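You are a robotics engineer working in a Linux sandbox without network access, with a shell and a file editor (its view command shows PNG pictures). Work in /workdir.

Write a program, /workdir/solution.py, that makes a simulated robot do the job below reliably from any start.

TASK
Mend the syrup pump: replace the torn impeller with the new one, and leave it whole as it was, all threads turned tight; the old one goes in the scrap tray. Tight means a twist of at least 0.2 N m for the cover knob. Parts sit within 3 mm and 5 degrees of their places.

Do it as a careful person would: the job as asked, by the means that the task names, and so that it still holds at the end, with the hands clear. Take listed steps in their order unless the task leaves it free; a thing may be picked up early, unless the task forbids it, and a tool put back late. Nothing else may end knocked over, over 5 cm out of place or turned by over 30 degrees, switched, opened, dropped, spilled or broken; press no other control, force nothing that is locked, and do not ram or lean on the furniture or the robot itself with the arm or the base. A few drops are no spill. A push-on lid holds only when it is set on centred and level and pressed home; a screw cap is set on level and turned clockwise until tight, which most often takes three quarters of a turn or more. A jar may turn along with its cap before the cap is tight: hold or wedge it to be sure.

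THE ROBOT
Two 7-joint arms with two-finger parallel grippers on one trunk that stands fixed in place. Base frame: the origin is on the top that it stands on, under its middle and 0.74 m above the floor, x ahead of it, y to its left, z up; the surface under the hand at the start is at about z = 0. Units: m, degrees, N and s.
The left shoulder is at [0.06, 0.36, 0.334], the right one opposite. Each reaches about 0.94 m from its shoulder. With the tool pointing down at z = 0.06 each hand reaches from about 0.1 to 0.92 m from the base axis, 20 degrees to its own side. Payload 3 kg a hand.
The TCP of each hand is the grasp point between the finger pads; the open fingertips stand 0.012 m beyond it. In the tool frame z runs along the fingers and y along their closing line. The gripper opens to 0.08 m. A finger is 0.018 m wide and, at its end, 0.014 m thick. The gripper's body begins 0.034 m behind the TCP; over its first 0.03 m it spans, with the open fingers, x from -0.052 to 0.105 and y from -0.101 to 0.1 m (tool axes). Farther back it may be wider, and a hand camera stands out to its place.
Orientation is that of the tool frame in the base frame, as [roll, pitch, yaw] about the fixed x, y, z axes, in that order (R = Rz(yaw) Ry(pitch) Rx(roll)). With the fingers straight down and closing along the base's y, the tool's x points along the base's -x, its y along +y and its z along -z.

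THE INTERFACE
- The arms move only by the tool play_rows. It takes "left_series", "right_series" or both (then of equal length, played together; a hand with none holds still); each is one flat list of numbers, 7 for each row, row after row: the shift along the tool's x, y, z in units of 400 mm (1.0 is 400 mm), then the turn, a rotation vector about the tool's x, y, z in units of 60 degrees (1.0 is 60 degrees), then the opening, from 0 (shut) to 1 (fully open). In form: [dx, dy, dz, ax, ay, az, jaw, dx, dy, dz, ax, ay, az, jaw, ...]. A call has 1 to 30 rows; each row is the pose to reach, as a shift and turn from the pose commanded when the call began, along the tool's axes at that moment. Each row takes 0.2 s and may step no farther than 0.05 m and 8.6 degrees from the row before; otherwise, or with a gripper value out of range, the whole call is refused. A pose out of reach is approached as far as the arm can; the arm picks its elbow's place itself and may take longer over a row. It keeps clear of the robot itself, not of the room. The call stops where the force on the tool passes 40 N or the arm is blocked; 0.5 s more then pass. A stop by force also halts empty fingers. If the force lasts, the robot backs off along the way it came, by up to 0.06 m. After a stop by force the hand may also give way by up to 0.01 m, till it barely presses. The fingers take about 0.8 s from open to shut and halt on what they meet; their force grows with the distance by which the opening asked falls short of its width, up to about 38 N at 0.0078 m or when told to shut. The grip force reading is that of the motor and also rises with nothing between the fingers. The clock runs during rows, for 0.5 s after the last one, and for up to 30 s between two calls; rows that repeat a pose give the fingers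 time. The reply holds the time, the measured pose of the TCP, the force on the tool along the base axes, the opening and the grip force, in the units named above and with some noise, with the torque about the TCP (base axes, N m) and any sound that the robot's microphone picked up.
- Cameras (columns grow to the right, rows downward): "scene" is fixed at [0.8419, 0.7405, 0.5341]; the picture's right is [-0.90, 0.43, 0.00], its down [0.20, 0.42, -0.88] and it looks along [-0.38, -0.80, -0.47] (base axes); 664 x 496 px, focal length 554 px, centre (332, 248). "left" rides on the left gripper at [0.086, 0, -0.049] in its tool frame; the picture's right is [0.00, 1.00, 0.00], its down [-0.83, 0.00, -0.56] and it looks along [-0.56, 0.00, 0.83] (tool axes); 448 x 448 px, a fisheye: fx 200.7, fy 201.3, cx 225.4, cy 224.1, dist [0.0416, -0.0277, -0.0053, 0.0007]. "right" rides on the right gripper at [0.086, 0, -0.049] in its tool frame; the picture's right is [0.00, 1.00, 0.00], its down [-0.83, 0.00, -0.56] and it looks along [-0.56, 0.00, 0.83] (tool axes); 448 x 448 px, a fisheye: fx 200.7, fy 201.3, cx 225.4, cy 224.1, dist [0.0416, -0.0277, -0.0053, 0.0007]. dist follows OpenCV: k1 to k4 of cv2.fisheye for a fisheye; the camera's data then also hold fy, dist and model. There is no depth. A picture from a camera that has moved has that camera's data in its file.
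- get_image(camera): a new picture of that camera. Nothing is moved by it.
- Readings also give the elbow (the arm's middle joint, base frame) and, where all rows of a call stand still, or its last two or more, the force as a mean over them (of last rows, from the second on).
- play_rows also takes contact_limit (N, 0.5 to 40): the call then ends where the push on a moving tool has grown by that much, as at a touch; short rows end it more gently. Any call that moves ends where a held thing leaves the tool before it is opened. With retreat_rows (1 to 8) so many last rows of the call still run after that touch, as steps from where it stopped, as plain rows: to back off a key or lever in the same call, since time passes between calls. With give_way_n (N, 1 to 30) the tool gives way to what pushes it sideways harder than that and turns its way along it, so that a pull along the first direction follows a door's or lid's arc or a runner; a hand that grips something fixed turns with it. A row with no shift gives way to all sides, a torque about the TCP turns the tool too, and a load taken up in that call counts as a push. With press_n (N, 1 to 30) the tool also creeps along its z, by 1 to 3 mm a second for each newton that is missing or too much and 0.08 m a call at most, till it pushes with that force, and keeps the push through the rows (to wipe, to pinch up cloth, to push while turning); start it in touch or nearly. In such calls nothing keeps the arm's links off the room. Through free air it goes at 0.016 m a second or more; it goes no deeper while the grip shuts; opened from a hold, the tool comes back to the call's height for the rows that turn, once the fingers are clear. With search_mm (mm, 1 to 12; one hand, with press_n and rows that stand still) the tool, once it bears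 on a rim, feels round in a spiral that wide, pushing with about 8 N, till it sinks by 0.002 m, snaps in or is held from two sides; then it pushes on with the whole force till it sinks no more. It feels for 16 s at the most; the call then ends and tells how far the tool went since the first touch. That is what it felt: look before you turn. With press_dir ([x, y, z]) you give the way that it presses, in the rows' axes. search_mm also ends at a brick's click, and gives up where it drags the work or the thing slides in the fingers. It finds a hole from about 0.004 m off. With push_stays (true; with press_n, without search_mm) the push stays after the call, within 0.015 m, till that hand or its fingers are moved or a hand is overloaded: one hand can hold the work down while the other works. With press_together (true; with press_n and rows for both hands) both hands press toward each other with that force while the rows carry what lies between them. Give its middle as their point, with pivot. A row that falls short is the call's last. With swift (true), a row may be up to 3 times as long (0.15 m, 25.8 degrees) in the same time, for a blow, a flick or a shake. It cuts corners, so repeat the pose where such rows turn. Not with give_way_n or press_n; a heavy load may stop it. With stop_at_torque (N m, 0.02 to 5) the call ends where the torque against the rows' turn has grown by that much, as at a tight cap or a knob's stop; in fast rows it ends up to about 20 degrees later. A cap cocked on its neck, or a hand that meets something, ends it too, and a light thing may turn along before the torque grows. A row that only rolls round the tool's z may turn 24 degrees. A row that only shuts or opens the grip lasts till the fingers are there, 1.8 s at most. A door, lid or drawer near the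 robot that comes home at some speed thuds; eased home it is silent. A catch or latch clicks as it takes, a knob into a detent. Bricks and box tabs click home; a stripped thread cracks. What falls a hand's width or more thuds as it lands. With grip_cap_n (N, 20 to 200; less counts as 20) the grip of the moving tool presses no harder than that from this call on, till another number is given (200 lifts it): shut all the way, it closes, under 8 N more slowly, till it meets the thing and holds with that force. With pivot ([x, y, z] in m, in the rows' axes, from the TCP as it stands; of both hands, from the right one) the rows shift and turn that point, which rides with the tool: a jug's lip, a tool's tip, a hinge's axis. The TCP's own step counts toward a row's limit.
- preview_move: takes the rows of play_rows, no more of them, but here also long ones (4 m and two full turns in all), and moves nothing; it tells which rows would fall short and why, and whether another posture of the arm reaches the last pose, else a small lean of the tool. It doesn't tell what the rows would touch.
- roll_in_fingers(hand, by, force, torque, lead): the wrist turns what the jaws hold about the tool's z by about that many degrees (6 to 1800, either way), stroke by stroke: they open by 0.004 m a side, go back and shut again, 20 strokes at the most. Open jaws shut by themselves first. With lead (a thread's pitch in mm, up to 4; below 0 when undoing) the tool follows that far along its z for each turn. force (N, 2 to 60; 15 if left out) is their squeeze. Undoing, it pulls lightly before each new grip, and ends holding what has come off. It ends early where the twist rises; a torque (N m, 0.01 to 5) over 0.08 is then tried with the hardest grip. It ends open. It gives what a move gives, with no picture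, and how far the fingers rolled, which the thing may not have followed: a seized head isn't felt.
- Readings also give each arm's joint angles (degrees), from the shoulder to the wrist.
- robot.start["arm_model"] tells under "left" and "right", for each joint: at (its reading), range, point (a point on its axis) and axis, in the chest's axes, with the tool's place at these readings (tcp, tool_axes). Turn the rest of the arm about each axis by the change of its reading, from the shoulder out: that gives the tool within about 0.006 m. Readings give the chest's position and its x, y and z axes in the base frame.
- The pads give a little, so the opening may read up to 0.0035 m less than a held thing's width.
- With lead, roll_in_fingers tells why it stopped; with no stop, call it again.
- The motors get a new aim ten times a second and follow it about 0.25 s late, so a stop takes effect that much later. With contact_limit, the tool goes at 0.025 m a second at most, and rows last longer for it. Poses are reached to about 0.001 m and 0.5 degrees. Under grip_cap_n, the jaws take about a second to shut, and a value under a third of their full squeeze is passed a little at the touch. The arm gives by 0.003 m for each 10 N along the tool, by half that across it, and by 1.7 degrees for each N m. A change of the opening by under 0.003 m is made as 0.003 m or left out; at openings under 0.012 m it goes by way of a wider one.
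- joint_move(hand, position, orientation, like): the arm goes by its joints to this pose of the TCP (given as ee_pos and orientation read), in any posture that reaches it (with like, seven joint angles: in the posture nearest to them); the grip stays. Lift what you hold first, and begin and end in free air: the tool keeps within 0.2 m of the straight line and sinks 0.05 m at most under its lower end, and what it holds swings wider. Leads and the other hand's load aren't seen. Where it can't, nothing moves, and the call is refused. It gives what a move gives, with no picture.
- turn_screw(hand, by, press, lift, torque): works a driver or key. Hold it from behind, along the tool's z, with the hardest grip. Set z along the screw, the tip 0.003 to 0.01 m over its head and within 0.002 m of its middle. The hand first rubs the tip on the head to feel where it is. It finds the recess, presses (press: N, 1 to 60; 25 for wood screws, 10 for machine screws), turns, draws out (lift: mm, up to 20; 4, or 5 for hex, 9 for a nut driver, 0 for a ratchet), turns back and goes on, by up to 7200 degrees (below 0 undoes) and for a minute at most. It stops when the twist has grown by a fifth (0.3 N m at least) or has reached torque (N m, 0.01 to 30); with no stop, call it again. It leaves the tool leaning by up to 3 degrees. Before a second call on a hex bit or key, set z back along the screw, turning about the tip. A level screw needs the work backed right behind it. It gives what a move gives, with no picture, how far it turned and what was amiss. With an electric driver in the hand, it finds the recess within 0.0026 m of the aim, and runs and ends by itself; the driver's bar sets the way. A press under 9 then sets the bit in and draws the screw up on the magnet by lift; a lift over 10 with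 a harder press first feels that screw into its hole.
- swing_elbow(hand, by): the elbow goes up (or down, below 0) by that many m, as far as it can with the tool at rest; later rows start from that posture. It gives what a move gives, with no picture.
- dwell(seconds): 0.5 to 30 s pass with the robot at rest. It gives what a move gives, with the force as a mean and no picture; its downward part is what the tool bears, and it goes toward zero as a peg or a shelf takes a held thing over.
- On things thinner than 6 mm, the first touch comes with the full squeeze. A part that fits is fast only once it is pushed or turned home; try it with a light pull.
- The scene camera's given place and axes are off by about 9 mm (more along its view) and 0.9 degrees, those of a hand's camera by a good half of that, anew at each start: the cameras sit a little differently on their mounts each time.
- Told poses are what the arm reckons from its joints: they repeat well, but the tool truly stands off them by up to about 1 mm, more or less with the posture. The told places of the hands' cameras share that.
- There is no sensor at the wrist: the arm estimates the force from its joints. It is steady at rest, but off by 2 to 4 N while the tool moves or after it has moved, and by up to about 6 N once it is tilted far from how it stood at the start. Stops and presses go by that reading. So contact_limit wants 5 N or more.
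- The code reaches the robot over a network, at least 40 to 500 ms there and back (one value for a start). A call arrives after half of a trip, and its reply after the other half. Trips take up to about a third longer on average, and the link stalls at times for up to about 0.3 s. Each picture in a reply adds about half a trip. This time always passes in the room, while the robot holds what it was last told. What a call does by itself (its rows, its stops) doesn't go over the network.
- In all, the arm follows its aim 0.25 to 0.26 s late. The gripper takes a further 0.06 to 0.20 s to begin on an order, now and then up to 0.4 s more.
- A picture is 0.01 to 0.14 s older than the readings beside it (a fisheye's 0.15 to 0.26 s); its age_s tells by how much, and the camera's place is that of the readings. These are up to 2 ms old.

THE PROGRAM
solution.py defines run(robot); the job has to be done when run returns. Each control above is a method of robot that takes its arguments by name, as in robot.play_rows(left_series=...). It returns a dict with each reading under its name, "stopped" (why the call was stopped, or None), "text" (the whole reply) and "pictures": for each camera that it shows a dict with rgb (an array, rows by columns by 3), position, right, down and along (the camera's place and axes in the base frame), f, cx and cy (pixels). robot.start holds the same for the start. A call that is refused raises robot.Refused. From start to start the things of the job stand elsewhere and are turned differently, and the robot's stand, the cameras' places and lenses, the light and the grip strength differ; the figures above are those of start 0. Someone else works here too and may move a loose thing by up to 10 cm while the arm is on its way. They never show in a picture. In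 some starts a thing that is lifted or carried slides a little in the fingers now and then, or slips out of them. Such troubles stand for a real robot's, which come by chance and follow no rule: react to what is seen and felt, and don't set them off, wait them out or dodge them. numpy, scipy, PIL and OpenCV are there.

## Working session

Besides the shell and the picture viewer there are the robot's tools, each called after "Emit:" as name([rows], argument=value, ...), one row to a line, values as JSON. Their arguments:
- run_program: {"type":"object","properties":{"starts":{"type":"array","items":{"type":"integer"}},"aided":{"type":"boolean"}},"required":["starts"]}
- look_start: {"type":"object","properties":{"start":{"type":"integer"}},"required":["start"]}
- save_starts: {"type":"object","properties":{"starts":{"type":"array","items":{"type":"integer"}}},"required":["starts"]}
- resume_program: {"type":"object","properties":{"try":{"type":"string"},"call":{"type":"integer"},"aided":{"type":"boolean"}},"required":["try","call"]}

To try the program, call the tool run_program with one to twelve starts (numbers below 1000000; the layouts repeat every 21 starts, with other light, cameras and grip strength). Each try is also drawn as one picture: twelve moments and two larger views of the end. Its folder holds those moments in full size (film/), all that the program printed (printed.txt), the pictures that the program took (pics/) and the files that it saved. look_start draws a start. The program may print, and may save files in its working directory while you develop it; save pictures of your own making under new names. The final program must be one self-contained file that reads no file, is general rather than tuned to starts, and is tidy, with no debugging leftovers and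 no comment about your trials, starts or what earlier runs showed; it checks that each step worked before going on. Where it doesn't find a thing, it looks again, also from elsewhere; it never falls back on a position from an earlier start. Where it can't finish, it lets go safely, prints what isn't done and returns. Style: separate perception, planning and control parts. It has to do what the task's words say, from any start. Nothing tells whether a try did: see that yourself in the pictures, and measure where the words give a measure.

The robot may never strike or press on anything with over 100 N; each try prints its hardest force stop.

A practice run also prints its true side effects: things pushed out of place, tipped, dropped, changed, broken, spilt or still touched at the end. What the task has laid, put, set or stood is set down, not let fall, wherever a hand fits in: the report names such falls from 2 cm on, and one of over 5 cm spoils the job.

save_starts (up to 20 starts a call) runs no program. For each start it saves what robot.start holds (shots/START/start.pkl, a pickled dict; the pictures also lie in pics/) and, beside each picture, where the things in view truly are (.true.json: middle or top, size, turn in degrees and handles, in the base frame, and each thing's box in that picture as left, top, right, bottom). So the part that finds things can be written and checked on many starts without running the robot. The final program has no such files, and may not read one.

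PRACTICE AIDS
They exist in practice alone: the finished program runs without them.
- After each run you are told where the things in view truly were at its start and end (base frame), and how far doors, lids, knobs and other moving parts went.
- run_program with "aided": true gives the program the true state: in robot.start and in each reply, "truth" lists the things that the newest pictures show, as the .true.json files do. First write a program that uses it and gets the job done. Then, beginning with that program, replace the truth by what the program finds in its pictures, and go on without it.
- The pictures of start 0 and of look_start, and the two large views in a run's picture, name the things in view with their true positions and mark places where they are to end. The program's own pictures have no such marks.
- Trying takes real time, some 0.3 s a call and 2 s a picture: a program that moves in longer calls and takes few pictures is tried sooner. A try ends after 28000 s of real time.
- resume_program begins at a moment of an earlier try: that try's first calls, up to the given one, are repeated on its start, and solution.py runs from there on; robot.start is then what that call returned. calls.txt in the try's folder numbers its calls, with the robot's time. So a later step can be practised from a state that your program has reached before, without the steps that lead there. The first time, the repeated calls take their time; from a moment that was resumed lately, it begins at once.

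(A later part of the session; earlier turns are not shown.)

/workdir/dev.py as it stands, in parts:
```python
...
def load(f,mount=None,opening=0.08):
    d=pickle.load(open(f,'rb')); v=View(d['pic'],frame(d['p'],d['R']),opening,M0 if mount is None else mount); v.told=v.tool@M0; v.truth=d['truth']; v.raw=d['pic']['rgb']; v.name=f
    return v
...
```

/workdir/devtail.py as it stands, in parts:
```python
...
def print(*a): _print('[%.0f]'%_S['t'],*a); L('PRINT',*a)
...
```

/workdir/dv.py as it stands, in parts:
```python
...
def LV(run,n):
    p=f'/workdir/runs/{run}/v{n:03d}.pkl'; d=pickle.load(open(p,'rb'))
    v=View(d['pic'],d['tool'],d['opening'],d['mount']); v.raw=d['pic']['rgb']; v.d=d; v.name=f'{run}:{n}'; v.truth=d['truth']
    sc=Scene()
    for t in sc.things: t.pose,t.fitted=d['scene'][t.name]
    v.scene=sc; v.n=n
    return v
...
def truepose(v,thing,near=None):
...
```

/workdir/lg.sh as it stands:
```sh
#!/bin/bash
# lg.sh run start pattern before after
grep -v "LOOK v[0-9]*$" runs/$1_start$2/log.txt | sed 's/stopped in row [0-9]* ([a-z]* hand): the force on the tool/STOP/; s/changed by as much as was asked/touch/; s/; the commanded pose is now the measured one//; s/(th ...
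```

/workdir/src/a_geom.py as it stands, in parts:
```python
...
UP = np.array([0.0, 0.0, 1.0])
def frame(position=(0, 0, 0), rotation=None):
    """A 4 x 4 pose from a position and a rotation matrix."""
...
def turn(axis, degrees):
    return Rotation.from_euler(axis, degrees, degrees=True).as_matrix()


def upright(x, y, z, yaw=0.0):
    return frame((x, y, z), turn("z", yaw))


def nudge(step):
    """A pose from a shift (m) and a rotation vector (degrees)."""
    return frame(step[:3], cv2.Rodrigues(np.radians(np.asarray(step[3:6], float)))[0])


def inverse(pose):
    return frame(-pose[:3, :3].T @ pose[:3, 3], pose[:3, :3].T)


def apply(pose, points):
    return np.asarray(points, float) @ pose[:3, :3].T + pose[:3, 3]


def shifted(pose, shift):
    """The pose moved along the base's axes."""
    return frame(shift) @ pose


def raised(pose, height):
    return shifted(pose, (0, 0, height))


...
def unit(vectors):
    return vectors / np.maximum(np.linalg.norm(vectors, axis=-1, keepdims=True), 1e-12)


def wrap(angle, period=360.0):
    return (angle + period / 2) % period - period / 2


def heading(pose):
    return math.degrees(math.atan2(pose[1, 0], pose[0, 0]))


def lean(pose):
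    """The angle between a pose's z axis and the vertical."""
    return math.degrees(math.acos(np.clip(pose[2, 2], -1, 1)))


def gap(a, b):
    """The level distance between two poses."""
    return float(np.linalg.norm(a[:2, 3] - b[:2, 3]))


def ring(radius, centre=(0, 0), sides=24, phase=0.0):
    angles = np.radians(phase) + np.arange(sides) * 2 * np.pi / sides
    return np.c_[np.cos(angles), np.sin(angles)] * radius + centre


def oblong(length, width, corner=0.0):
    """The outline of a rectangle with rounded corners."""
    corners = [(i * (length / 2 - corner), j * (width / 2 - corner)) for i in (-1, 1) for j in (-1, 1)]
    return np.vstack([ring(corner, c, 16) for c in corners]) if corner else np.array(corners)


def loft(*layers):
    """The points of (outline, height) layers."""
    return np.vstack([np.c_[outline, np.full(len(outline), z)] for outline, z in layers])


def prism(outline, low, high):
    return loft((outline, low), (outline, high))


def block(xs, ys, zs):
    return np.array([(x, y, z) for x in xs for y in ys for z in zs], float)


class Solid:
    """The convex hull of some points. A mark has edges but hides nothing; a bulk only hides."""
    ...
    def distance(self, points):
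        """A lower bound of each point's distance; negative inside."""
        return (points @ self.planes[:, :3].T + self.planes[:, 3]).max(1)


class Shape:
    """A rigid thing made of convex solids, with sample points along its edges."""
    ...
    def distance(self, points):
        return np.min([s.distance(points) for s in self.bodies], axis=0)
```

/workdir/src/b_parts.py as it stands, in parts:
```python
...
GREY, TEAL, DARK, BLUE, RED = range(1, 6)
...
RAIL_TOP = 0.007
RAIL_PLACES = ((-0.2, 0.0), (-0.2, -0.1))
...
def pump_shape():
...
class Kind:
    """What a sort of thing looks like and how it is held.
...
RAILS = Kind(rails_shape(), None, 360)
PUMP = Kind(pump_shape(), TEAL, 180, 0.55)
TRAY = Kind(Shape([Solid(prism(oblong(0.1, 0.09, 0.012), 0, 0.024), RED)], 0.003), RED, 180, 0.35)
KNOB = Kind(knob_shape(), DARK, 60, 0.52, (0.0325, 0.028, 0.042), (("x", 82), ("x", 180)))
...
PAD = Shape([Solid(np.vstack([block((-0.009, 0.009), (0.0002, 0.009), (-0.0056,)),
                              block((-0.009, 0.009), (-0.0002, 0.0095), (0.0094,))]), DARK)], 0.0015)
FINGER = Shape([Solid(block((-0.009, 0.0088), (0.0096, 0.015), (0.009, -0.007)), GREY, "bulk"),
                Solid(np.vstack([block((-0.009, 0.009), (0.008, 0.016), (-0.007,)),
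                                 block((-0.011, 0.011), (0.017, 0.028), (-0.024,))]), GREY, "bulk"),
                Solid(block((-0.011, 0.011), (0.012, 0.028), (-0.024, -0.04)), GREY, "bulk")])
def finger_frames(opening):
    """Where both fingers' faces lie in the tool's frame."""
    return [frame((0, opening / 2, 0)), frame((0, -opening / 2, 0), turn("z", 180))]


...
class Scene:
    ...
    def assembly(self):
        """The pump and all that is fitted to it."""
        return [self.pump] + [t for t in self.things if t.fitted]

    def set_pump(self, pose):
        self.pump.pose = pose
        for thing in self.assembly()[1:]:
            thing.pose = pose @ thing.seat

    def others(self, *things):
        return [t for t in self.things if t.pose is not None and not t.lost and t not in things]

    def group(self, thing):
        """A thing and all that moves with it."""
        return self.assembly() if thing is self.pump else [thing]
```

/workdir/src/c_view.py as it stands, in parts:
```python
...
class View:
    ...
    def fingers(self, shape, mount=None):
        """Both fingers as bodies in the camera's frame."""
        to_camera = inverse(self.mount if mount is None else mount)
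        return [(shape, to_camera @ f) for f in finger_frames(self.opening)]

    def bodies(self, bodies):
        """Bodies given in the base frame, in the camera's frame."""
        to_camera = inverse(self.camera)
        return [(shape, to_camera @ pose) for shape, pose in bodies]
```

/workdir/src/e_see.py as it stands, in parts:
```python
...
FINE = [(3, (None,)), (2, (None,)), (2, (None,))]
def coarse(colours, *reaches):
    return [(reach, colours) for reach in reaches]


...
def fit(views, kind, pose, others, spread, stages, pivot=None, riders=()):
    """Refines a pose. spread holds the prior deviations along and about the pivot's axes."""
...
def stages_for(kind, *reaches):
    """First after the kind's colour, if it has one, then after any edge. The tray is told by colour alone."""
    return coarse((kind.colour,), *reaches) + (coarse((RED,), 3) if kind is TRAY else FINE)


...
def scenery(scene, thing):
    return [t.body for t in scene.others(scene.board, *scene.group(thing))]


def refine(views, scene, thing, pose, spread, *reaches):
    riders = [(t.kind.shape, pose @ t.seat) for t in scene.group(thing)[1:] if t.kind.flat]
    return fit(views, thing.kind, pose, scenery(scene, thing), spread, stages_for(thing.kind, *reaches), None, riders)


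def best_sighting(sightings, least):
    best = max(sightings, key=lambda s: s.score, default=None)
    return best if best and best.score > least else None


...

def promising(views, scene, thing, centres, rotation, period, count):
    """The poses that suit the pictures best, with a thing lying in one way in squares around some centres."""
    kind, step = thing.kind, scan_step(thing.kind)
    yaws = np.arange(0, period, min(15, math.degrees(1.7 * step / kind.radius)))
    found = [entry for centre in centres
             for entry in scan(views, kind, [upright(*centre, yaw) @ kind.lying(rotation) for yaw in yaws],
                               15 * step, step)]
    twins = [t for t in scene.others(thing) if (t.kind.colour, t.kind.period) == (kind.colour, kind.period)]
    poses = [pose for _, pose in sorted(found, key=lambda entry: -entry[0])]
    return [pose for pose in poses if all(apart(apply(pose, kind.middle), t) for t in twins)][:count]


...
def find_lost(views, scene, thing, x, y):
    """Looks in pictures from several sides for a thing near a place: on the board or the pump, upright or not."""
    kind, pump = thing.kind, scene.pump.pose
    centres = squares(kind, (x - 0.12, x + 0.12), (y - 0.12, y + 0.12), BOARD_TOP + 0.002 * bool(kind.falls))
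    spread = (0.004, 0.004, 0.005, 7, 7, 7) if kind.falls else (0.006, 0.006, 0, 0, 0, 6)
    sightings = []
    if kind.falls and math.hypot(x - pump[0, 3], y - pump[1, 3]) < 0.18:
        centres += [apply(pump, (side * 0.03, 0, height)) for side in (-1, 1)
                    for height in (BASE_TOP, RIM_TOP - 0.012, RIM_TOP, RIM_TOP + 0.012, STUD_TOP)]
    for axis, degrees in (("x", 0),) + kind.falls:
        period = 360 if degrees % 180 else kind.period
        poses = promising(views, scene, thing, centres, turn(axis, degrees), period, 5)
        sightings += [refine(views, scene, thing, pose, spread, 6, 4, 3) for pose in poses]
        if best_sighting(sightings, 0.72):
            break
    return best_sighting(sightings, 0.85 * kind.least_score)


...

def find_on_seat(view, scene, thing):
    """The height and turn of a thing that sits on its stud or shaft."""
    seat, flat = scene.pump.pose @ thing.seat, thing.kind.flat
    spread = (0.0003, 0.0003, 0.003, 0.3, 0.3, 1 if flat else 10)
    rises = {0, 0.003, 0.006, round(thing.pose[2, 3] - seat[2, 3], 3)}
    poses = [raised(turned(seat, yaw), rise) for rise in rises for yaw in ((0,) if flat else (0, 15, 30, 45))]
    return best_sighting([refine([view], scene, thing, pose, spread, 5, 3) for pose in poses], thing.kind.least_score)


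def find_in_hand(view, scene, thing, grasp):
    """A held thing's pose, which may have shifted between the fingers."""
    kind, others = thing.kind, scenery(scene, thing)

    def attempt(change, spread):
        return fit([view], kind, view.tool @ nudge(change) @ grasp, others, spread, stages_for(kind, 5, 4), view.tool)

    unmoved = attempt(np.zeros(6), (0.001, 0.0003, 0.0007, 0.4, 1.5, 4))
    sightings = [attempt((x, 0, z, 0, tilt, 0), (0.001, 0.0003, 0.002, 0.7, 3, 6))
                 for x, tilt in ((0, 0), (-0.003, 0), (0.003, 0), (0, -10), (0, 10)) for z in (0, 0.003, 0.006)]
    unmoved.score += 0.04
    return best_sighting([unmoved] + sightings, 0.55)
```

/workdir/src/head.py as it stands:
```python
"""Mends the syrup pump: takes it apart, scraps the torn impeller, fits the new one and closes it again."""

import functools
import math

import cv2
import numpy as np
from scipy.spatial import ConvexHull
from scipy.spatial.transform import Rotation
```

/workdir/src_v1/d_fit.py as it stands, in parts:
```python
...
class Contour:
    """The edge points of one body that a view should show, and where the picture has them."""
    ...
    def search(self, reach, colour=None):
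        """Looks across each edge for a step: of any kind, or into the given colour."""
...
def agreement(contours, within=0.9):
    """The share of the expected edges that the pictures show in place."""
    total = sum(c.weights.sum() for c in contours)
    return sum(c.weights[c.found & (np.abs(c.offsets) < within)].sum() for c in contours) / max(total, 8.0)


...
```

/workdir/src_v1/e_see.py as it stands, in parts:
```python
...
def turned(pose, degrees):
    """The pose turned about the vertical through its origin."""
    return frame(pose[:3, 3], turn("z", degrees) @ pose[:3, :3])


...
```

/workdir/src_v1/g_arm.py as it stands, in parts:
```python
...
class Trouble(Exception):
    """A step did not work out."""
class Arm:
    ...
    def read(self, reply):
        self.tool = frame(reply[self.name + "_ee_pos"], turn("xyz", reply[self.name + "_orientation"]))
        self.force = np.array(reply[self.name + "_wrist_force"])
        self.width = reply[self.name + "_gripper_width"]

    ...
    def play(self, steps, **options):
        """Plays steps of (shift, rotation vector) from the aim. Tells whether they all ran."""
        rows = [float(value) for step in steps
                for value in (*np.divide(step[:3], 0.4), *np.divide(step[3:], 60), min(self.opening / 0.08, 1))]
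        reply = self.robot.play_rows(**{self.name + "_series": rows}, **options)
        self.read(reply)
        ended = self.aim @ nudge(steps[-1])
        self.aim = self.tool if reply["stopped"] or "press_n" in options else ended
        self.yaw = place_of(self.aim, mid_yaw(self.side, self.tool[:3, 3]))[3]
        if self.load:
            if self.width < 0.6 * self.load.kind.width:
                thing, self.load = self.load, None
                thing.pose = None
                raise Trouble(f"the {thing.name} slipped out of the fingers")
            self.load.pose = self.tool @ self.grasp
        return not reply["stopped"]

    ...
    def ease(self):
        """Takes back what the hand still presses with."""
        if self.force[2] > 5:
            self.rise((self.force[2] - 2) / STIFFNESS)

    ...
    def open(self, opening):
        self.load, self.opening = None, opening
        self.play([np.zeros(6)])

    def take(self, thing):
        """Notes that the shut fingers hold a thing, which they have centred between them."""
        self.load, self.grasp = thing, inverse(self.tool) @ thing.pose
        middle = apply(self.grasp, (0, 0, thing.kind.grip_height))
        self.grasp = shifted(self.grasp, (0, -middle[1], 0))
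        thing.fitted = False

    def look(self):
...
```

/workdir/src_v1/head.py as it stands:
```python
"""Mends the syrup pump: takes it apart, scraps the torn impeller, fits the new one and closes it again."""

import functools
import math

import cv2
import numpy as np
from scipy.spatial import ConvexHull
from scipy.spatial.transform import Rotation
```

View /workdir/v/a.png

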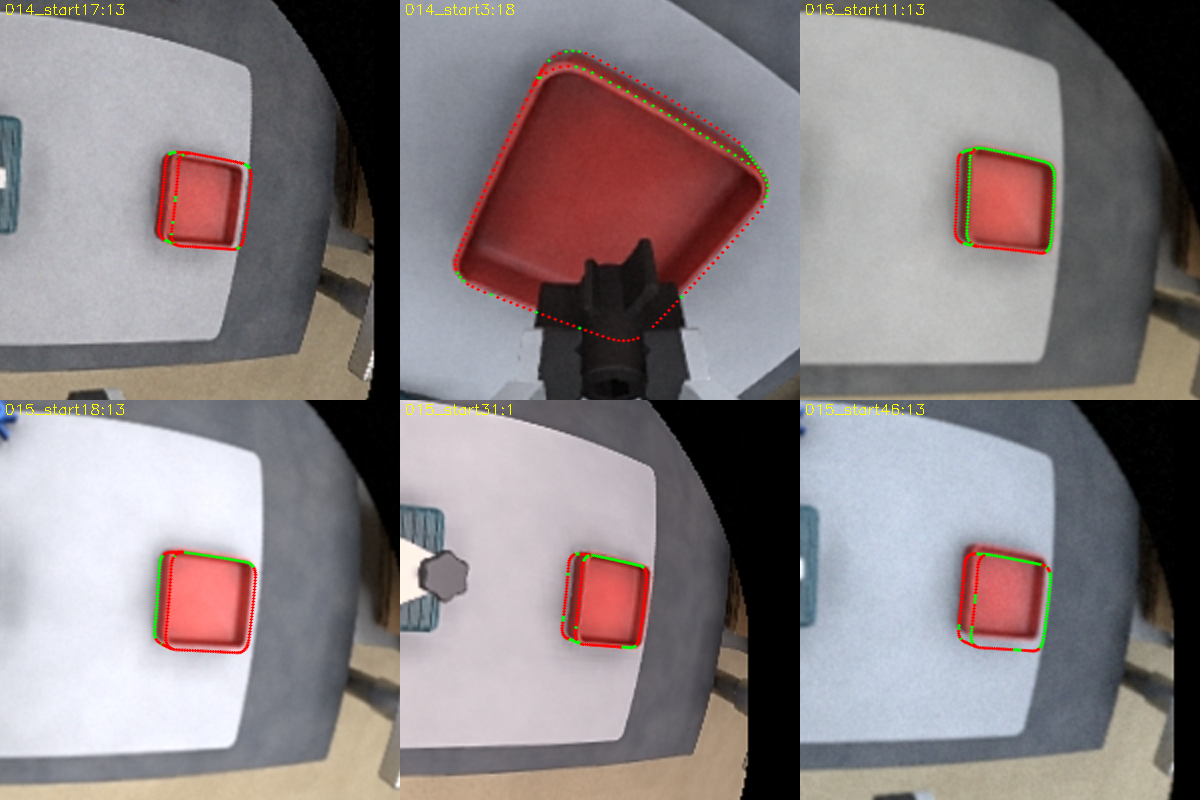

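```bash
cd /workdir; cat > /tmp/a.py <<'E'
exec(open('/workdir/dv.py').read())
import re
from scipy.optimize import minimize
V=[]
for run in sorted(glob.glob('runs/01[45]_*')):
    for l in open(run+'/log.txt'):
        m=re.match(r'\s+find_near v(\d+) scrap tray',l)
        if m:
            v=LV(run[5:],int(m[1])); V.append(v)
def mk(p):
    a,c,b,h=p/1e3
    return Kind(Shape([Solid(loft((oblong(0.1-b,0.09-b,max(c-(b-a)/2,.002)),0.0),(oblong(0.1-a,0.09-a,c),0.021),(oblong(0.1-a-.001,0.09-a-.001,c),h)),RED)],0.003),RED,180)
def sc(p,show=False):
    k=mk(np.array(p,float)); r=[]
    for v in V:
        tp=truepose(v,v.scene.tray); oth=scenery(v.scene,v.scene.tray)
        s=fit([v],k,tp,oth,(0.003,0.003,0,0,0,6),coarse((RED,),5,3,3))
        B=v.bodies([(k.shape,s.pose)]+oth)+v.fingers(PAD)+v.fingers(FINGER)
        c=Contour(v,B,0).search(3,RED)
        r.append((np.average(np.minimum(np.where(c.found,np.abs(c.offsets),3),3),weights=c.weights),s.edges,agreement([c],1.5)))
    if show: print(np.array(r).T)
    return np.mean(r,0)[0]
print(len(V),sc([0,12,0.01,24],True))
r=minimize(sc,[1,12,5,24],method='Nelder-Mead',options=dict(maxfev=60,initial_simplex=np.array([1,12,5,24])+np.vstack([np.zeros(4),np.diag([1.5,-2,3,-1.])])))
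print(r.x,r.fun); sc(r.x,True)
E
python3 /tmp/a.py
```

```text
[[0.61 0.56 0.64 0.61 0.58 0.58 0.68 0.7  0.59 0.57 0.65 0.54 0.65]
 [0.8  0.82 0.79 0.8  0.74 0.76 0.61 0.72 0.65 0.73 0.79 0.77 0.81]
 [0.84 0.9  0.84 0.84 0.85 0.91 0.82 0.8  0.88 0.87 0.84 0.86 0.84]]
13 0.6111684103833827
[-0.46 10.77  4.48 23.96] 0.23471164830179314
[[0.23 0.24 0.22 0.24 0.25 0.21 0.35 0.34 0.17 0.19 0.22 0.17 0.19]
 [0.79 0.78 0.78 0.89 0.79 0.77 0.62 0.71 0.82 0.81 0.83 0.79 0.92]
 [1.   1.   1.   1.   1.   1.   1.   1.   1.   1.   1.   1.   1.  ]]
```

```bash
cd /workdir; python3 - <<'E'
import re
p='src/b_parts.py'; s=open(p).read()
s=s.replace('''TRAY = Kind(Shape([Solid(prism(oblong(0.1, 0.09, 0.012), 0, 0.024), RED)], 0.003), RED, 180, 0.35)''',
'''TRAY = Kind(Shape([Solid(loft((oblong(0.095, 0.085, 0.008), 0), (oblong(0.1, 0.09, 0.011), 0.024)), RED)], 0.003),
            RED, 180, 0.35)''')
s=s.replace("PUMP = Kind(pump_shape(), TEAL, 180, 0.55)","PUMP = Kind(pump_shape(), TEAL, 180, 0.5)")
open(p,'w').write(s)
p='src/e_see.py'; s=open(p).read()
s=s.replace('''    """First after the kind's colour, if it has one, then after any edge. The tray is told by colour alone."""
    return coarse((kind.colour,), *reaches) + (coarse((RED,), 3) if kind is TRAY else FINE)''','''    """First after the kind's colour, if it has one, then after any edge."""
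    return coarse((kind.colour,), *reaches) + FINE''')
open(p,'w').write(s)
E
python3 t4.py '01[45]_*' 'scrap tray'
```

```text
find_near      scrap tray     n 13 score 0.48 0.52 0.62 err 5.6 6.8 yaw 89.7 t0.1 [('5_start31', 21, np.float64(0.48), [4.3, 6.8, -0.3]), ('5_start46', 18, np.float64(0.51), [-5.6, 6.4, 0.1])]
find_standing  scrap tray     n 29 score 0.52 0.58 0.71 err 8.1 8.8 yaw 2.8 t1.3 [('4_start17', 13, np.float64(0.65), [-3.6, -8.4, -0.0]), ('4_start18', 1, np.float64(0.83), [-3.8, -1.5, -0.0]), ('14_start3', 1, np.float64(0.63), [-3.5, -5.6, -0.0]), ('14_start9', 1, np.float64(0.82), [4.9, 6.2, 0.0])]
```

```bash
cd /workdir
./lg.sh 015 18 "PRINT" 6 14 1; echo; grep -h "force on the tool" runs/015_start18/log.txt | grep -v "as much as" | cut -c1-220 | head; echo; for r in runs/01[45]_*; do echo -n "$r: "; awk '/^FETCH.*torn/{f=1} /^SCRAP/{f=0} f&&/grip_cap/{for(i=1;i<=NF;i++) if($i=="w") printf "%s/%s ", $(i+1), $(i+2)}' $r/log.txt; echo; done
```

```text
#231 408.6 r  (634.4 -231.4 78.0 y89.6 t-0.3) F [-0.4, -1.2, 1.0] w 0.0502 0.2  
#232 411.1 r {'cl': 14} (634.2 -230.7 38.2 y89.6 t-0.3) F [-1.6, -1.8, 1.2] w 0.0502 0.1  
#233 412.8 r {'cap': 200} (634.1 -230.8 38.2 y89.6 t-0.3) F [-1.7, -1.8, 1.1] w 0.0319 38.9  
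#234 414.3 r  (633.9 -230.8 53.5 y89.6 t-0.3) F [-1.4, -1.1, -4.7] w 0.0319 39.1  
SLIDE_ON right cover
#235 416.5 r  (607.7 -181.9 153.7 y89.5 t-0.5) F [-1.6, -2.2, -0.1] w 0.0 30.3 stopped in row 9 (right hand): the held thing left the tool heard: thud
PRINT the cover slipped out of the fingers; trying again
RECOVER right cover
#236 417.7 r  (607.9 -182.2 153.4 y89.4 t-0.6) F [-1.4, -2.3, -0.1] w 0.05 0.0  
#237 419.1 r  (607.6 -181.5 183.8 y89.4 t-0.6) F [-1.4, -1.5, -0.3] w 0.05 0.1  
FETCH right cover
find_anywhere v026 cover e0.46 c1.00 s1.00 (445.6 507.4 -0.0 y168.5 l0.0) ERR [-177.4, 719.4, -15.0] yaw 78.5 tt 0 8.0s
#239 430.4 r  (509.4 236.8 157.5 y137.7 t-0.4) F [-0.9, -2.3, 0.5] w 0.05 0.1  right hand out of reach, approached as far as the arm can: row 13 (row 13: the arm would meet the other arm; sh
#240 432.4 r  (508.7 237.2 79.0 y137.6 t-0.4) F [-0.6, -0.9, 0.9] w 0.05 0.1  
#241 433.3 r  (505.3 254.2 79.0 y139.3 t0.0) F [0.3, -1.3, 0.1] w 0.05 0.0  right hand out of reach, approached as far as the arm can: row 1 (row 1: the arm would meet the other arm; short b
PRINT the right hand could not reach its place; trying again
RECOVER right cover
#242 434.1 r  (505.3 253.9 78.7 y139.3 t-0.1) F [0.2, -1.4, -0.3] w 0.05 0.0  
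#243 434.8 r  (505.3 254.0 78.7 y139.3 t-0.1) F [0.2, -1.4, -0.3] w 0.05 0.0  right hand out of reach, approached as far as the arm can: row 1 (row 1: the arm would meet the other arm; short
FETCH right cover
#244 435.6 r  (505.3 254.0 78.7 y139.3 t-0.1) F [0.2, -1.4, -0.2] w 0.05 0.0  right hand out of reach, approached as far as the arm can: row 1 (row 1: the arm would meet the other arm; short

  #210 374.7 l rows18 {'contact_limit': 30} (524.6 -30.2 104.9 y-59.9 t-2.3) F [1.6, 1.4, -1.1] Tz 0.06 w 0.016 38.7 stopped in row 16 (left hand): the force on the tool passed its limit at 64 N (the readings are from af

runs/014_start17: 0.0158/44.3 
runs/014_start18: 
runs/014_start3: 0.0158/39.7 
runs/014_start9: 0.016/41.0 
runs/015_start11: 
runs/015_start12: 0.0157/39.5 
runs/015_start18: 0.0158/39.1 
runs/015_start20: 0.0158/38.9 
runs/015_start31: 0.0158/42.3 
runs/015_start46: 0.0159/40.6 
runs/015_start61: 0.016/38.1 
runs/015_start7: 
runs/015_start8: 0.0158/44.2 
runs/015_start9: 0.016/41.3 
```

```bash
cd /workdir; ./lg.sh 015 18 "PRESS_IN" 3 16 1; for s in 8 9 12 20 31 46 61; do echo "-- $s"; grep -h -A1 -B2 "'contact_limit': 3[05]" runs/015_start$s/log.txt | sed 's/stopped in row \([0-9]*\) ([a-z]* hand): the force on the tool/STOP\1/; s/changed by as much as was asked/touch/; s/; the commanded pose is now the measured one//; s/(the readings are from after the stop)//; s/Tz [-0-9.]* //; s/contact_limit/cl/' | cut -c1-150; done
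```

```text
#202 357.8 l {'cl': 14} (383.3 44.7 41.3 y-173.7 t0.2) F [-1.2, -0.5, -1.4] w 0.034 0.1  
#203 358.8 l {'cap': 200} (383.3 44.7 41.4 y-173.7 t0.2) F [-1.4, -0.8, -0.9] w 0.0155 39.0  
#204 360.3 l  (383.9 44.1 56.0 y-173.7 t0.2) F [0.6, 0.9, -2.7] w 0.0157 39.5  
PRESS_IN left new impeller
#205 365.3 l  (516.5 -25.8 162.0 y-67.5 t0.1) F [1.4, -0.1, -1.1] w 0.0158 38.9  
#206 366.6 l  (524.9 -31.2 149.2 y-60.3 t0.2) F [-0.9, -1.7, -1.3] w 0.0157 38.8  
#207 LOOK v020 HELD new impeller ERR [-0.3, -0.9, -1.2] yaw -0.3 tt 1 tooltilt 0.2
find_near v020 pump e0.81 c1.00 s0.82 (524.6 -30.5 8.0 y89.7 l0.0) ERR [0.6, -0.5, -0.0] yaw -0.3 tt 0 0.2s
find_in_hand v020 new impeller e0.72 c1.00 s0.68 (524.9 -30.5 116.4 y119.1 l2.5) ERR [0.1, -1.2, -0.6] yaw -0.9 tt 1 0.7s change [ 0.3  0.3 -0.7] lean 2.3
#208 368.5 l  (523.7 -29.4 144.7 y-59.8 t-2.0) F [-0.8, 0.0, -1.0] w 0.0151 39.4  
#209 371.1 l {'cl': 9} (524.3 -29.9 123.0 y-59.8 t-2.0) F [-1.0, 0.5, -0.8] w 0.0158 38.9 STOP touch; the commanded pose now lies on the row's line, as far along as the tool got 
#210 374.7 l {'cl': 30} (524.6 -30.2 104.9 y-59.9 t-2.3) F [1.6, 1.4, -1.1] w 0.016 38.7 STOP passed its limit at 64 N  
#211 375.6 l  (524.5 -30.3 104.9 y-59.9 t-2.3) F [1.0, 0.7, -0.9] w 0.034 0.1  
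#212 376.8 l  (524.9 -29.7 144.4 y-59.9 t-2.3) F [0.7, -1.9, -1.0] w 0.034 0.1  
find_near v021 pump e0.75 c1.00 s0.99 (525.1 -30.3 8.0 y89.8 l0.0) ERR [0.1, -0.3, -0.0] yaw -0.2 tt 0 0.2s
find_on_seat v021 new impeller e0.70 c1.00 s0.83 (525.1 -30.3 72.0 y120.3 l0.0) ERR [1.1, -0.3, -1.0] yaw 0.3 tt 1 0.3s
#214 380.7 l  (479.2 380.5 319.7 y0.1 t-0.1) F [-0.7, 0.7, -1.0] w 0.034 0.0  
FETCH right wear plate
#215 385.4 r  (534.5 -231.4 65.2 y89.5 t0.4) F [-1.3, -1.5, 0.8] w 0.0742 0.0  
find_near v022 wear plate e0.95 c1.00 s1.00 (534.3 -230.6 15.0 y89.7 l0.0) ERR [0.3, -0.6, -0.0] yaw -0.3 tt 0 0.0s
-- 8
  #204 422.8 l rows2  (473.7 -31.1 145.2 y-59.5 t-0.3) F [0.5, -0.6, 0.7] w 0.0155 44.1  
  #205 425.5 l rows15 {'cl': 9} (474.3 -30.9 124.2 y-59.5 t-0.3) F [-0.8, -0.5, -1.8] w 0.0158 43.7 STOP10 touch; the commanded pose now lies on the r
  #206 429.2 l rows19 {'cl': 30} (474.5 -31.3 108.1 y-59.6 t-0.1) F [0.7, 0.1, -2.0] w 0.0158 43.8 STOP15 touch; the commanded pose now lies on the ro
  #207 432.3 l rows11 {'cl': 35} (474.7 -31.3 104.2 y-59.6 t-0.4) F [-0.4, 0.3, 1.3] w 0.0158 44.2 STOP11 touch; the commanded pose now lies on the ro
  #208 433.5 l rows1  (474.7 -31.4 104.2 y-59.6 t-0.4) F [-0.3, -0.9, 0.8] w 0.034 0.1  
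-- 9
  #201 378.8 l rows2  (525.7 19.9 147.0 y-99.0 t0.2) F [-0.4, 0.5, 0.2] w 0.0163 40.9  
  #202 381.1 l rows15 {'cl': 9} (525.1 20.0 128.7 y-99.4 t0.2) F [0.2, -1.5, 0.5] w 0.0163 41.3 STOP9 touch; the commanded pose now lies on the row's 
  #203 384.4 l rows20 {'cl': 30} (525.5 19.3 115.0 y-97.8 t0.1) F [0.2, -1.8, -2.5] w 0.0179 41.1 STOP13 touch; the commanded pose now lies on the row
  #204 387.0 l rows14 {'cl': 35} (525.2 19.2 114.5 y-98.4 t0.3) F [-1.1, -2.0, 1.8] w 0.0179 40.5 STOP10 touch; the commanded pose now lies on the row
  #205 390.2 l rows13  (525.6 19.2 159.0 y-98.9 t0.5) F [-0.7, -0.5, -2.1] w 0.0163 41.2  
--
  #222 418.8 l rows2  (524.6 21.4 147.4 y-59.0 t1.9) F [1.2, -2.5, -0.6] w 0.015 41.4  
  #223 421.5 l rows15 {'cl': 9} (525.2 19.8 125.3 y-59.1 t1.5) F [2.5, -1.4, 0.6] w 0.016 40.9 STOP11 touch; the commanded pose now lies on the row's 
  #224 425.3 l rows18 {'cl': 30} (525.4 20.3 107.1 y-59.3 t1.7) F [0.9, -2.3, 2.0] w 0.016 41.0 STOP16 touch; the commanded pose now lies on the row's
  #225 426.3 l rows1  (523.8 21.5 107.3 y-59.4 t2.3) F [-0.5, -0.4, 1.0] w 0.0339 0.0  
-- 12
  #209 454.3 l rows2  (524.5 -27.2 148.0 y-59.3 t-0.7) F [0.5, 0.5, 0.5] w 0.0157 40.5  
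  #210 457.4 l rows15 {'cl': 9} (525.1 -28.7 124.2 y-59.3 t-1.2) F [3.1, -2.3, -1.5] w 0.0157 39.8 STOP11 touch; the commanded pose now lies on the ro
  #211 461.7 l rows17 {'cl': 30} (525.5 -29.2 106.8 y-59.5 t-0.7) F [0.2, -1.2, 2.0] w 0.0157 40.2 STOP17 touch; the commanded pose now lies on the ro
  #212 463.0 l rows1  (525.5 -29.2 106.7 y-59.5 t-0.7) F [0.5, -0.6, 1.2] w 0.0339 0.0  
-- 20
  #198 365.2 l rows2  (521.8 21.0 144.2 y-59.4 t1.0) F [0.3, -0.8, 0.7] w 0.0158 39.2  
  #199 367.8 l rows15 {'cl': 9} (522.4 20.5 122.3 y-59.4 t1.0) F [2.0, -0.7, -0.7] w 0.0158 39.0 STOP10 touch; the commanded pose now lies on the row'
  #200 371.7 l rows18 {'cl': 30} (522.7 20.5 104.6 y-59.5 t0.8) F [0.2, 0.0, 0.7] w 0.016 38.7 STOP16 touch; the commanded pose now lies on the row's 
  #201 372.7 l rows1  (521.9 21.2 104.5 y-59.5 t0.8) F [0.3, 0.6, 0.3] w 0.0339 0.1  
-- 31
  #212 410.7 l rows2  (524.3 22.6 143.9 y-60.4 t-2.9) F [1.3, 0.5, -1.3] w 0.0156 41.9  
  #213 413.4 l rows15 {'cl': 9} (523.7 21.8 121.0 y-60.2 t-3.2) F [3.0, -1.9, -1.6] w 0.0161 42.1 STOP10 touch; the commanded pose now lies on the row
  #214 417.3 l rows17 {'cl': 30} (524.6 21.4 104.3 y-60.4 t-2.8) F [0.4, -0.5, -0.5] w 0.0158 42.2 STOP17 touch; the commanded pose now lies on the ro
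  #215 418.3 l rows1  (524.6 21.4 104.3 y-60.4 t-2.8) F [1.2, -0.8, -0.6] w 0.0338 0.0  
-- 46
  #215 421.1 l rows2  (523.9 22.2 147.6 y-59.6 t-1.2) F [0.2, 0.2, 2.3] w 0.0156 41.1  
  #216 423.8 l rows15 {'cl': 9} (524.5 20.9 125.3 y-59.6 t-1.3) F [-1.2, -1.1, 2.2] w 0.0159 40.9 STOP10 touch; the commanded pose now lies on the row
  #217 427.9 l rows18 {'cl': 30} (524.7 20.8 106.0 y-59.8 t-0.7) F [1.5, -2.2, 3.0] w 0.0159 40.6 STOP17 touch; the commanded pose now lies on the row
  #218 429.0 l rows1  (522.9 21.8 106.1 y-59.8 t-0.7) F [0.1, -0.3, 0.8] w 0.0338 0.2  
-- 61
  #214 472.2 l rows2  (474.5 -29.6 146.9 y-59.8 t1.6) F [0.9, -0.3, 0.1] w 0.0156 38.1  
  #215 475.1 l rows15 {'cl': 9} (474.5 -30.7 123.5 y-59.8 t1.4) F [6.2, -0.7, -4.3] w 0.016 38.2 STOP10 touch; the commanded pose now lies on the row'
  #216 479.2 l rows17 {'cl': 30} (475.2 -30.4 106.6 y-59.8 t1.3) F [1.9, -1.6, -0.7] w 0.016 38.5 STOP16 touch; the commanded pose now lies on the row
  #217 480.7 l rows1  (473.7 -28.8 106.3 y-59.8 t2.1) F [1.2, -1.3, -0.8] w 0.0338 0.1  
```

```bash
cd /workdir; python3 - <<'E'
def sub(p,a,b):
    s=open(p).read(); assert s.count(a)==1,(p,a,s.count(a)); open(p,'w').write(s.replace(a,b))
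p='src/b_parts.py'
sub(p,"RED, 180, 0.35)","RED, 180, 0.4)")
sub(p,'''    def set_pump(self, pose):
        self.pump.pose = pose
        for thing in self.assembly()[1:]:
            thing.pose = pose @ thing.seat
''','''    def set_pump(self, pose):
        for thing in self.assembly()[1:]:
            thing.pose = pose @ (thing.seat if thing.pose is None else inverse(self.pump.pose) @ thing.pose)
        self.pump.pose = pose

    def seat(self, thing):
        return self.pump.pose @ thing.seat

    def note(self, thing, pose):
        """Keeps a thing's sighted pose, made exact where it stands level on its seat, the rails or the board."""
        if thing.pose is not None:
            change = heading(inverse(pose) @ thing.pose)
            pose = pose @ upright(0, 0, 0, change - wrap(change, thing.kind.period))
        if thing is self.pump:
            self.set_pump(pose)
            return
        level, (x, y, z) = lean(pose) < 5, pose[:3, 3]
        thing.lost = False
        thing.fitted = (level and thing.seat is not None and gap(pose, self.seat(thing)) < 0.004
                        and z > self.seat(thing)[2, 3] - 0.004)
        if thing.fitted:
            x, y, lowest = self.seat(thing)[:3, 3]
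            z = max(z, lowest)
        for floor in self.board.pose[2, 3] + np.array([0, RAIL_TOP * thing.kind.flat]):
            z = floor if abs(z - floor) < 0.0035 else z
        thing.pose = upright(x, y, z, heading(pose)) if level else pose
''')
p='src/e_see.py'
sub(p,"    riders = [(t.kind.shape, pose @ t.seat) for t in scene.group(thing)[1:] if t.kind.flat]\n",
"    riders = [(t.kind.shape, pose @ inverse(thing.pose) @ t.pose) for t in scene.group(thing)[1:]\n              if t.kind.flat and t.pose is not None]\n")
s=open(p).read()
a=s.index('def find_on_seat'); 
s=s[:a]+'''def find_in_hand(view, scene, thing, grasp):
    """A held thing's pose, which may have shifted between the fingers."""
    kind, others = thing.kind, scenery(scene, thing)

    def attempt(change, spread):
        return fit([view], kind, view.tool @ nudge(change) @ grasp, others, spread, stages_for(kind, 5, 4), view.tool)

    unmoved = attempt(np.zeros(6), (0.001, 0.0003, 0.0007, 0.4, 1.5, 4))
    slides = ((0, 0, 0), (-0.003, 0, 0), (0.003, 0, 0), (0, -10, 0), (0, 10, 0), (0, 0, -15), (0, 0, 15))
    sightings = [attempt((x, 0, z, 0, tilt, twist), (0.001, 0.0003, 0.002, 0.7, 3, 6))
                 for x, tilt, twist in slides for z in (0, 0.003, 0.006)]
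    unmoved.score += 0.04
    return best_sighting([unmoved] + sightings, 0.55)
'''
s=s.replace('''def promising(''','''def seat_sightings(views, scene, thing):
    """Heights and turns at which a thing may sit on its stud or shaft."""
    seat, flat = scene.seat(thing), thing.kind.flat
    spread = (0.0003, 0.0003, 0.003, 0.3, 0.3, 1 if flat else 10)
    rises = {0, 0.003, 0.006, round(thing.pose[2, 3] - seat[2, 3], 3) if thing.fitted else 0.012}
    poses = [raised(turned(seat, yaw), rise) for rise in rises for yaw in ((0,) if flat else (0, 15, 30, 45))]
    sightings = [refine(views, scene, thing, pose, spread, 5, 3) for pose in poses]
    return [s for s in sightings if s.pose[2, 3] > seat[2, 3] - 0.003]


def find_on_seat(view, scene, thing):
    return best_sighting(seat_sightings([view], scene, thing), thing.kind.least_score)


def promising(''')
s=s.replace('''< 0.18:
        centres +=''','''< 0.18:
        sightings = seat_sightings(views, scene, thing)
        centres +=''')
open(p,'w').write(s)
E
cat > src/f_plan.py <<'E'
# ---------------------------------------------------------------------------
# Planning. A place of a hand is (x, y, z, yaw, tilt): at yaw 0 its camera is
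# on the robot's side, and a positive tilt about the closing line lifts it.
# ---------------------------------------------------------------------------

FINGERTIP = 0.012
SEARCH_HEIGHT = 0.21
POINTING_DOWN = np.diag([-1.0, 1.0, -1.0])
PALM = Shape([Solid(block((-0.03, 0.03), (-0.103, 0.103), (-0.034, -0.11)), GREY, "bulk"),
              Solid(block((-0.054, 0.107), (-0.028, 0.028), (-0.034, -0.09)), GREY, "bulk"),
              Solid(loft((ring(0.055, sides=12), -0.11), (ring(0.08, sides=12), -0.25)), GREY, "bulk")])
JAW = Shape([Solid(np.vstack([block((-0.01, 0.01), (0, 0.015), (FINGERTIP, -0.007)),
                              block((-0.011, 0.011), (0, 0.028), (-0.024, -0.034))]), GREY, "bulk")])


def hand_pose(place):
    return frame(place[:3], turn("z", place[3]) @ POINTING_DOWN @ turn("y", place[4]))


def place_of(pose, near_yaw):
    yaw = near_yaw + wrap(math.degrees(math.atan2(-pose[0, 1], pose[1, 1])) - near_yaw)
    along = (turn("z", yaw) @ POINTING_DOWN).T @ pose[:3, 2]
    return np.r_[pose[:3, 3], yaw, math.degrees(math.atan2(along[0], along[2]))]


def hold_of(grasp):
    """The hand's place in the frame of the thing that it holds."""
    return place_of(inverse(grasp), 0)


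def above(place, height):
    return np.asarray(place, float) + (0, 0, height, 0, 0)


def outward(side, point):
    """The level direction from an arm's shoulder to a point."""
    return unit(np.array([point[0] - 0.06, point[1] - side * 0.36, 0]))


def mid_yaw(side, point):
    """The yaw at which an arm's wrist is in the middle of its range."""
    x, y, _ = outward(side, point)
    return math.degrees(math.atan2(y, x)) - side * 45


def reachable_yaws(side, point, yaw, period, margin=150):
    middle = mid_yaw(side, point)
    return np.arange(yaw + period * math.ceil((middle - margin - yaw) / period), middle + margin, period)


def strain(side, place):
    """How far a place takes the wrist from its ease. Fingers that point back at the shoulder bend it most."""
    backward = max(0, -hand_pose(place)[:3, 2] @ outward(side, place))
    return 0.1 * abs(place[3] - mid_yaw(side, place)) + abs(place[4]) + 40 * backward


class Surroundings:
    """What a hand has to keep clear of: the things, the board and the leaflet that leans back behind it."""

    def __init__(self, scene, *skipped):
        things = scene.others(scene.board, scene.rails, *skipped)
        self.points = np.vstack([apply(t.pose, t.kind.shape.skin) for t in things])
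        self.floor = scene.board.pose[2, 3]
        self.back = scene.board.pose[:3, 1] * -np.sign(scene.board.pose[0, 1])
        self.edge = scene.board.pose[:3, 3] @ self.back + 0.18

    def room(self, place, opening):
        """The least distance of the hand from anything, at a place and on the way down to it."""
        tool = hand_pose(place)
        near = self.points[np.linalg.norm(self.points[:, :2] - place[:2], axis=1) < 0.25]
        local = np.vstack([apply(inverse(tool), near - rise * UP) for rise in (0, 0.025, 0.05)] + [UP])
        corners = apply(tool, PALM.corners)
        return min(PALM.distance(local).min(),
                   *(JAW.distance(apply(inverse(f), local)).min() for f in finger_frames(opening)),
                   2 * (corners[:, 2].min() - self.floor),
                   0.87 * (self.edge + 0.53 * corners[:, 2] - corners @ self.back).min())

    def free(self, pose, radius):
        return np.linalg.norm(self.points[:, :2] - pose[:2, 3], axis=1).min() > radius


def roomiest(places, side, around, opening):
    """Of some places, the one with enough room that strains the wrist least, and its room."""
    rooms = [around.room(place, opening) for place in places]
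    best = int(np.argmax([min(room, 0.015) * 1e4 - strain(side, place) for place, room in zip(places, rooms)]))
    return places[best], rooms[best]


def lying_at(kind, grasp, tilt):
    """A held thing's pose when it is set down at the origin by a hand at that tilt."""
    held = hand_pose((0, 0, 0, 0, tilt)) @ grasp
    return kind.lying(turn("z", -heading(held)) @ held[:3, :3])


def footing(kind, grasp):
    """The same, as upright as the hand can stand it without touching the ground itself."""
    for tilt in np.linspace(hold_of(grasp)[4], 0, 40):
        pose = lying_at(kind, grasp, tilt)
        if apply(pose @ inverse(grasp), PALM.corners)[:, 2].min() > 0.007:
            break
    return pose


def grip_places(scene, thing, height, yaws, tilts):
    """Places with the jaws at a height along a thing's axis, or as low as the fingertips can go."""
    x, y, z = apply(thing.pose, (0, 0, height))
    floor = min(scene.board.pose[2, 3], apply(thing.pose, thing.kind.shape.corners)[:, 2].min())
    places = []
    for tilt in tilts:
        tip, corner = FINGERTIP * math.cos(math.radians(tilt)), 0.009 * abs(math.sin(math.radians(tilt)))
        places += [np.array([x, y, max(z + corner / 2, floor + tip + corner + 0.0005), yaw, tilt]) for yaw in yaws]
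    return places


def plan_grip(side, scene, thing):
    """Where the hand takes a thing: from straight above, or else leaning away from what is in the way."""
    if lean(thing.pose) > 12:
        return plan_righting(side, scene, thing)
    kind, around = thing.kind, Surroundings(scene, thing)
    point, facing = thing.pose[:3, 3], heading(thing.pose)
    yaws = reachable_yaws(side, point, facing, kind.period)
    if thing.soft_turn is not None:
        yaws = yaws[abs(wrap(yaws - facing - thing.soft_turn, 180)) > 30]
    place, room = roomiest(grip_places(scene, thing, kind.grip_height, yaws, [0]), side, around, kind.opening)
    if room < 0.005 and not thing.fitted:
        yaws = reachable_yaws(side, point, facing, kind.period if kind.flat else 20)
        places = grip_places(scene, thing, kind.grip_height, yaws, range(-20, 41, 10))
        place, room = roomiest(places, side, around, kind.opening)
    return place if room > 0 or thing.fitted else None


def plan_righting(side, scene, thing):
    """Where the hand takes a thing that has tipped over, so that it can stand it up again as far as may be."""
    kind, around = thing.kind, Surroundings(scene, thing)
    x, y, _ = thing.pose[:3, 0 if kind.flat else 2]
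    yaws = reachable_yaws(side, thing.pose[:3, 3], math.degrees(math.atan2(y, x)), 180)
    places = grip_places(scene, thing, kind.grip_height - 0.003 * (not kind.flat), yaws, range(-24, 45, 4))

    def cost(place):
        return 10 * lean(footing(kind, inverse(hand_pose(place)) @ thing.pose)) + strain(side, place)

    return min((place for place in places if around.room(place, kind.opening) > 0.004), key=cost, default=None)


def place_near(target, grasp, period, yaw):
    """The hand's place with a held thing at a target, which is turned by whole periods to suit a yaw."""
    change = yaw - place_of(target @ inverse(grasp), yaw)[3]
    return place_of(turned(target, change - wrap(change, period)) @ inverse(grasp), yaw)


def plan_release(side, scene, thing, grasp, target, period):
    """The best of those places, and its room."""
    first = place_of(target @ inverse(grasp), 0)
    places = [place_near(target, grasp, period, yaw) for yaw in reachable_yaws(side, first, first[3], period)]
    return roomiest(places, side, Surroundings(scene, thing), thing.kind.opening)


def plan_rest(side, scene, thing, grasp, avoided):
    """A spot to lay a thing down, and the hand's place there: the rails for flat parts, else the free board."""
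    kind, board, around = thing.kind, scene.board.pose, Surroundings(scene, thing)
    rails = [scene.rails.pose @ upright(x, y, RAIL_TOP) for x, y in RAIL_PLACES]
    wish = rails[0][:2, 3] if kind.flat else scene.pump.pose[:2, 3] + (-0.07, side * 0.15)
    spots = [board @ upright(x, y, 0) for x in np.arange(-0.3, 0.301, 0.02) for y in np.arange(-0.12, 0.121, 0.02)]
    spots = sorted((s for s in spots if min(gap(s, r) for r in rails) > 0.07 + kind.radius),
                   key=lambda s: np.linalg.norm(s[:2, 3] - wish))
    if kind.flat:
        spots = (rails[::-1] if thing is scene.cover else rails) + spots
    lying = footing(kind, grasp)
    for spot in spots:
        if around.free(spot, max(kind.radius + 0.008, 0.04)) and all(gap(spot, a) > 0.04 for a in avoided):
            place, room = plan_release(side, scene, thing, grasp, spot @ lying, 180 if kind.flat else 30)
            if room > 0.012:
                return spot, place
    return None, None


def plan_search(side, scene, last):
    """Parts of the board to search, beginning around a last known pose, each with three places to look from."""
    areas = [scene.board.pose @ upright(x, y, 0) for x in (-0.3, -0.1, 0.1, 0.3) for y in (-0.09, 0.09)]
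    for area in [last] + sorted(areas, key=lambda area: gap(area, last)):
        x, y = area[:2, 3]
        point = (np.clip(x, 0.42, 0.66), side * np.clip(side * y, -0.12, 0.42), SEARCH_HEIGHT)
        yield x, y, [(*point, mid_yaw(side, point) + offset, 0) for offset in (-110, 0, 110)]


def cruising_height(scene, load, grasp):
    """How high the hand has to travel for itself and its load to clear everything."""
    top = max(apply(t.pose, t.kind.shape.corners)[:, 2].max() for t in scene.others(load))
    hang = apply(grasp, load.kind.shape.corners)[:, 2].max() if load else 0
    return top + max(hang, FINGERTIP) + 0.014
E
python3 - <<'E'
def sub(p,a,b):
    s=open(p).read(); assert s.count(a)==1,(p,a,s.count(a)); open(p,'w').write(s.replace(a,b))
p='/workdir/src/g_arm.py'
sub(p,'''        if self.load:
            if self.width < 0.6 * self.load.kind.width:
                thing, self.load = self.load, None
                thing.pose = None
                raise Trouble(f"the {thing.name} slipped out of the fingers")
            self.load.pose = self.tool @ self.grasp
''','''        if self.load:
            self.load.pose = self.tool @ self.grasp
            if self.width < 0.6 * self.load.kind.width:
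                thing, self.load = self.load, None
                thing.lost, thing.soft_turn = True, None
                raise Trouble(f"the {thing.name} slipped out of the fingers")
''')
sub(p,'''        """Notes that the shut fingers hold a thing, which they have centred between them."""
        self.load, self.grasp = thing, inverse(self.tool) @ thing.pose
        middle = apply(self.grasp, (0, 0, thing.kind.grip_height))
        self.grasp = shifted(self.grasp, (0, -middle[1], 0))
        thing.fitted = False
''','''        """Notes that the shut fingers hold a thing, which they have levelled and centred between them."""
        grasp = inverse(hand_pose(hold_of(inverse(self.tool) @ thing.pose)))
        self.load, self.grasp = thing, shifted(grasp, (0, -grasp[1, 3], 0))
        thing.fitted = False
        if self.squashing:
            thing.soft_turn = hold_of(grasp)[3]

    @property
    def squashing(self):
        """Whether the jaws press a rubber hub out of round."""
        return self.load.kind.soft and self.width < self.load.kind.width - 0.002

    @property
    def holds_squarely(self):
        """Whether the load sits in the fingers as it has to for being fitted."""
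        kind = self.load.kind
        if kind.soft and (self.squashing or abs(wrap(hold_of(self.grasp)[3], kind.period)) > 9):
            return False
        offset = np.linalg.norm(apply(self.grasp, (0, 0, kind.grip_height)))
        return lean(frame(rotation=POINTING_DOWN) @ self.grasp) < 4 and offset < 0.0035
''')
E
```

```text
(no output)
```

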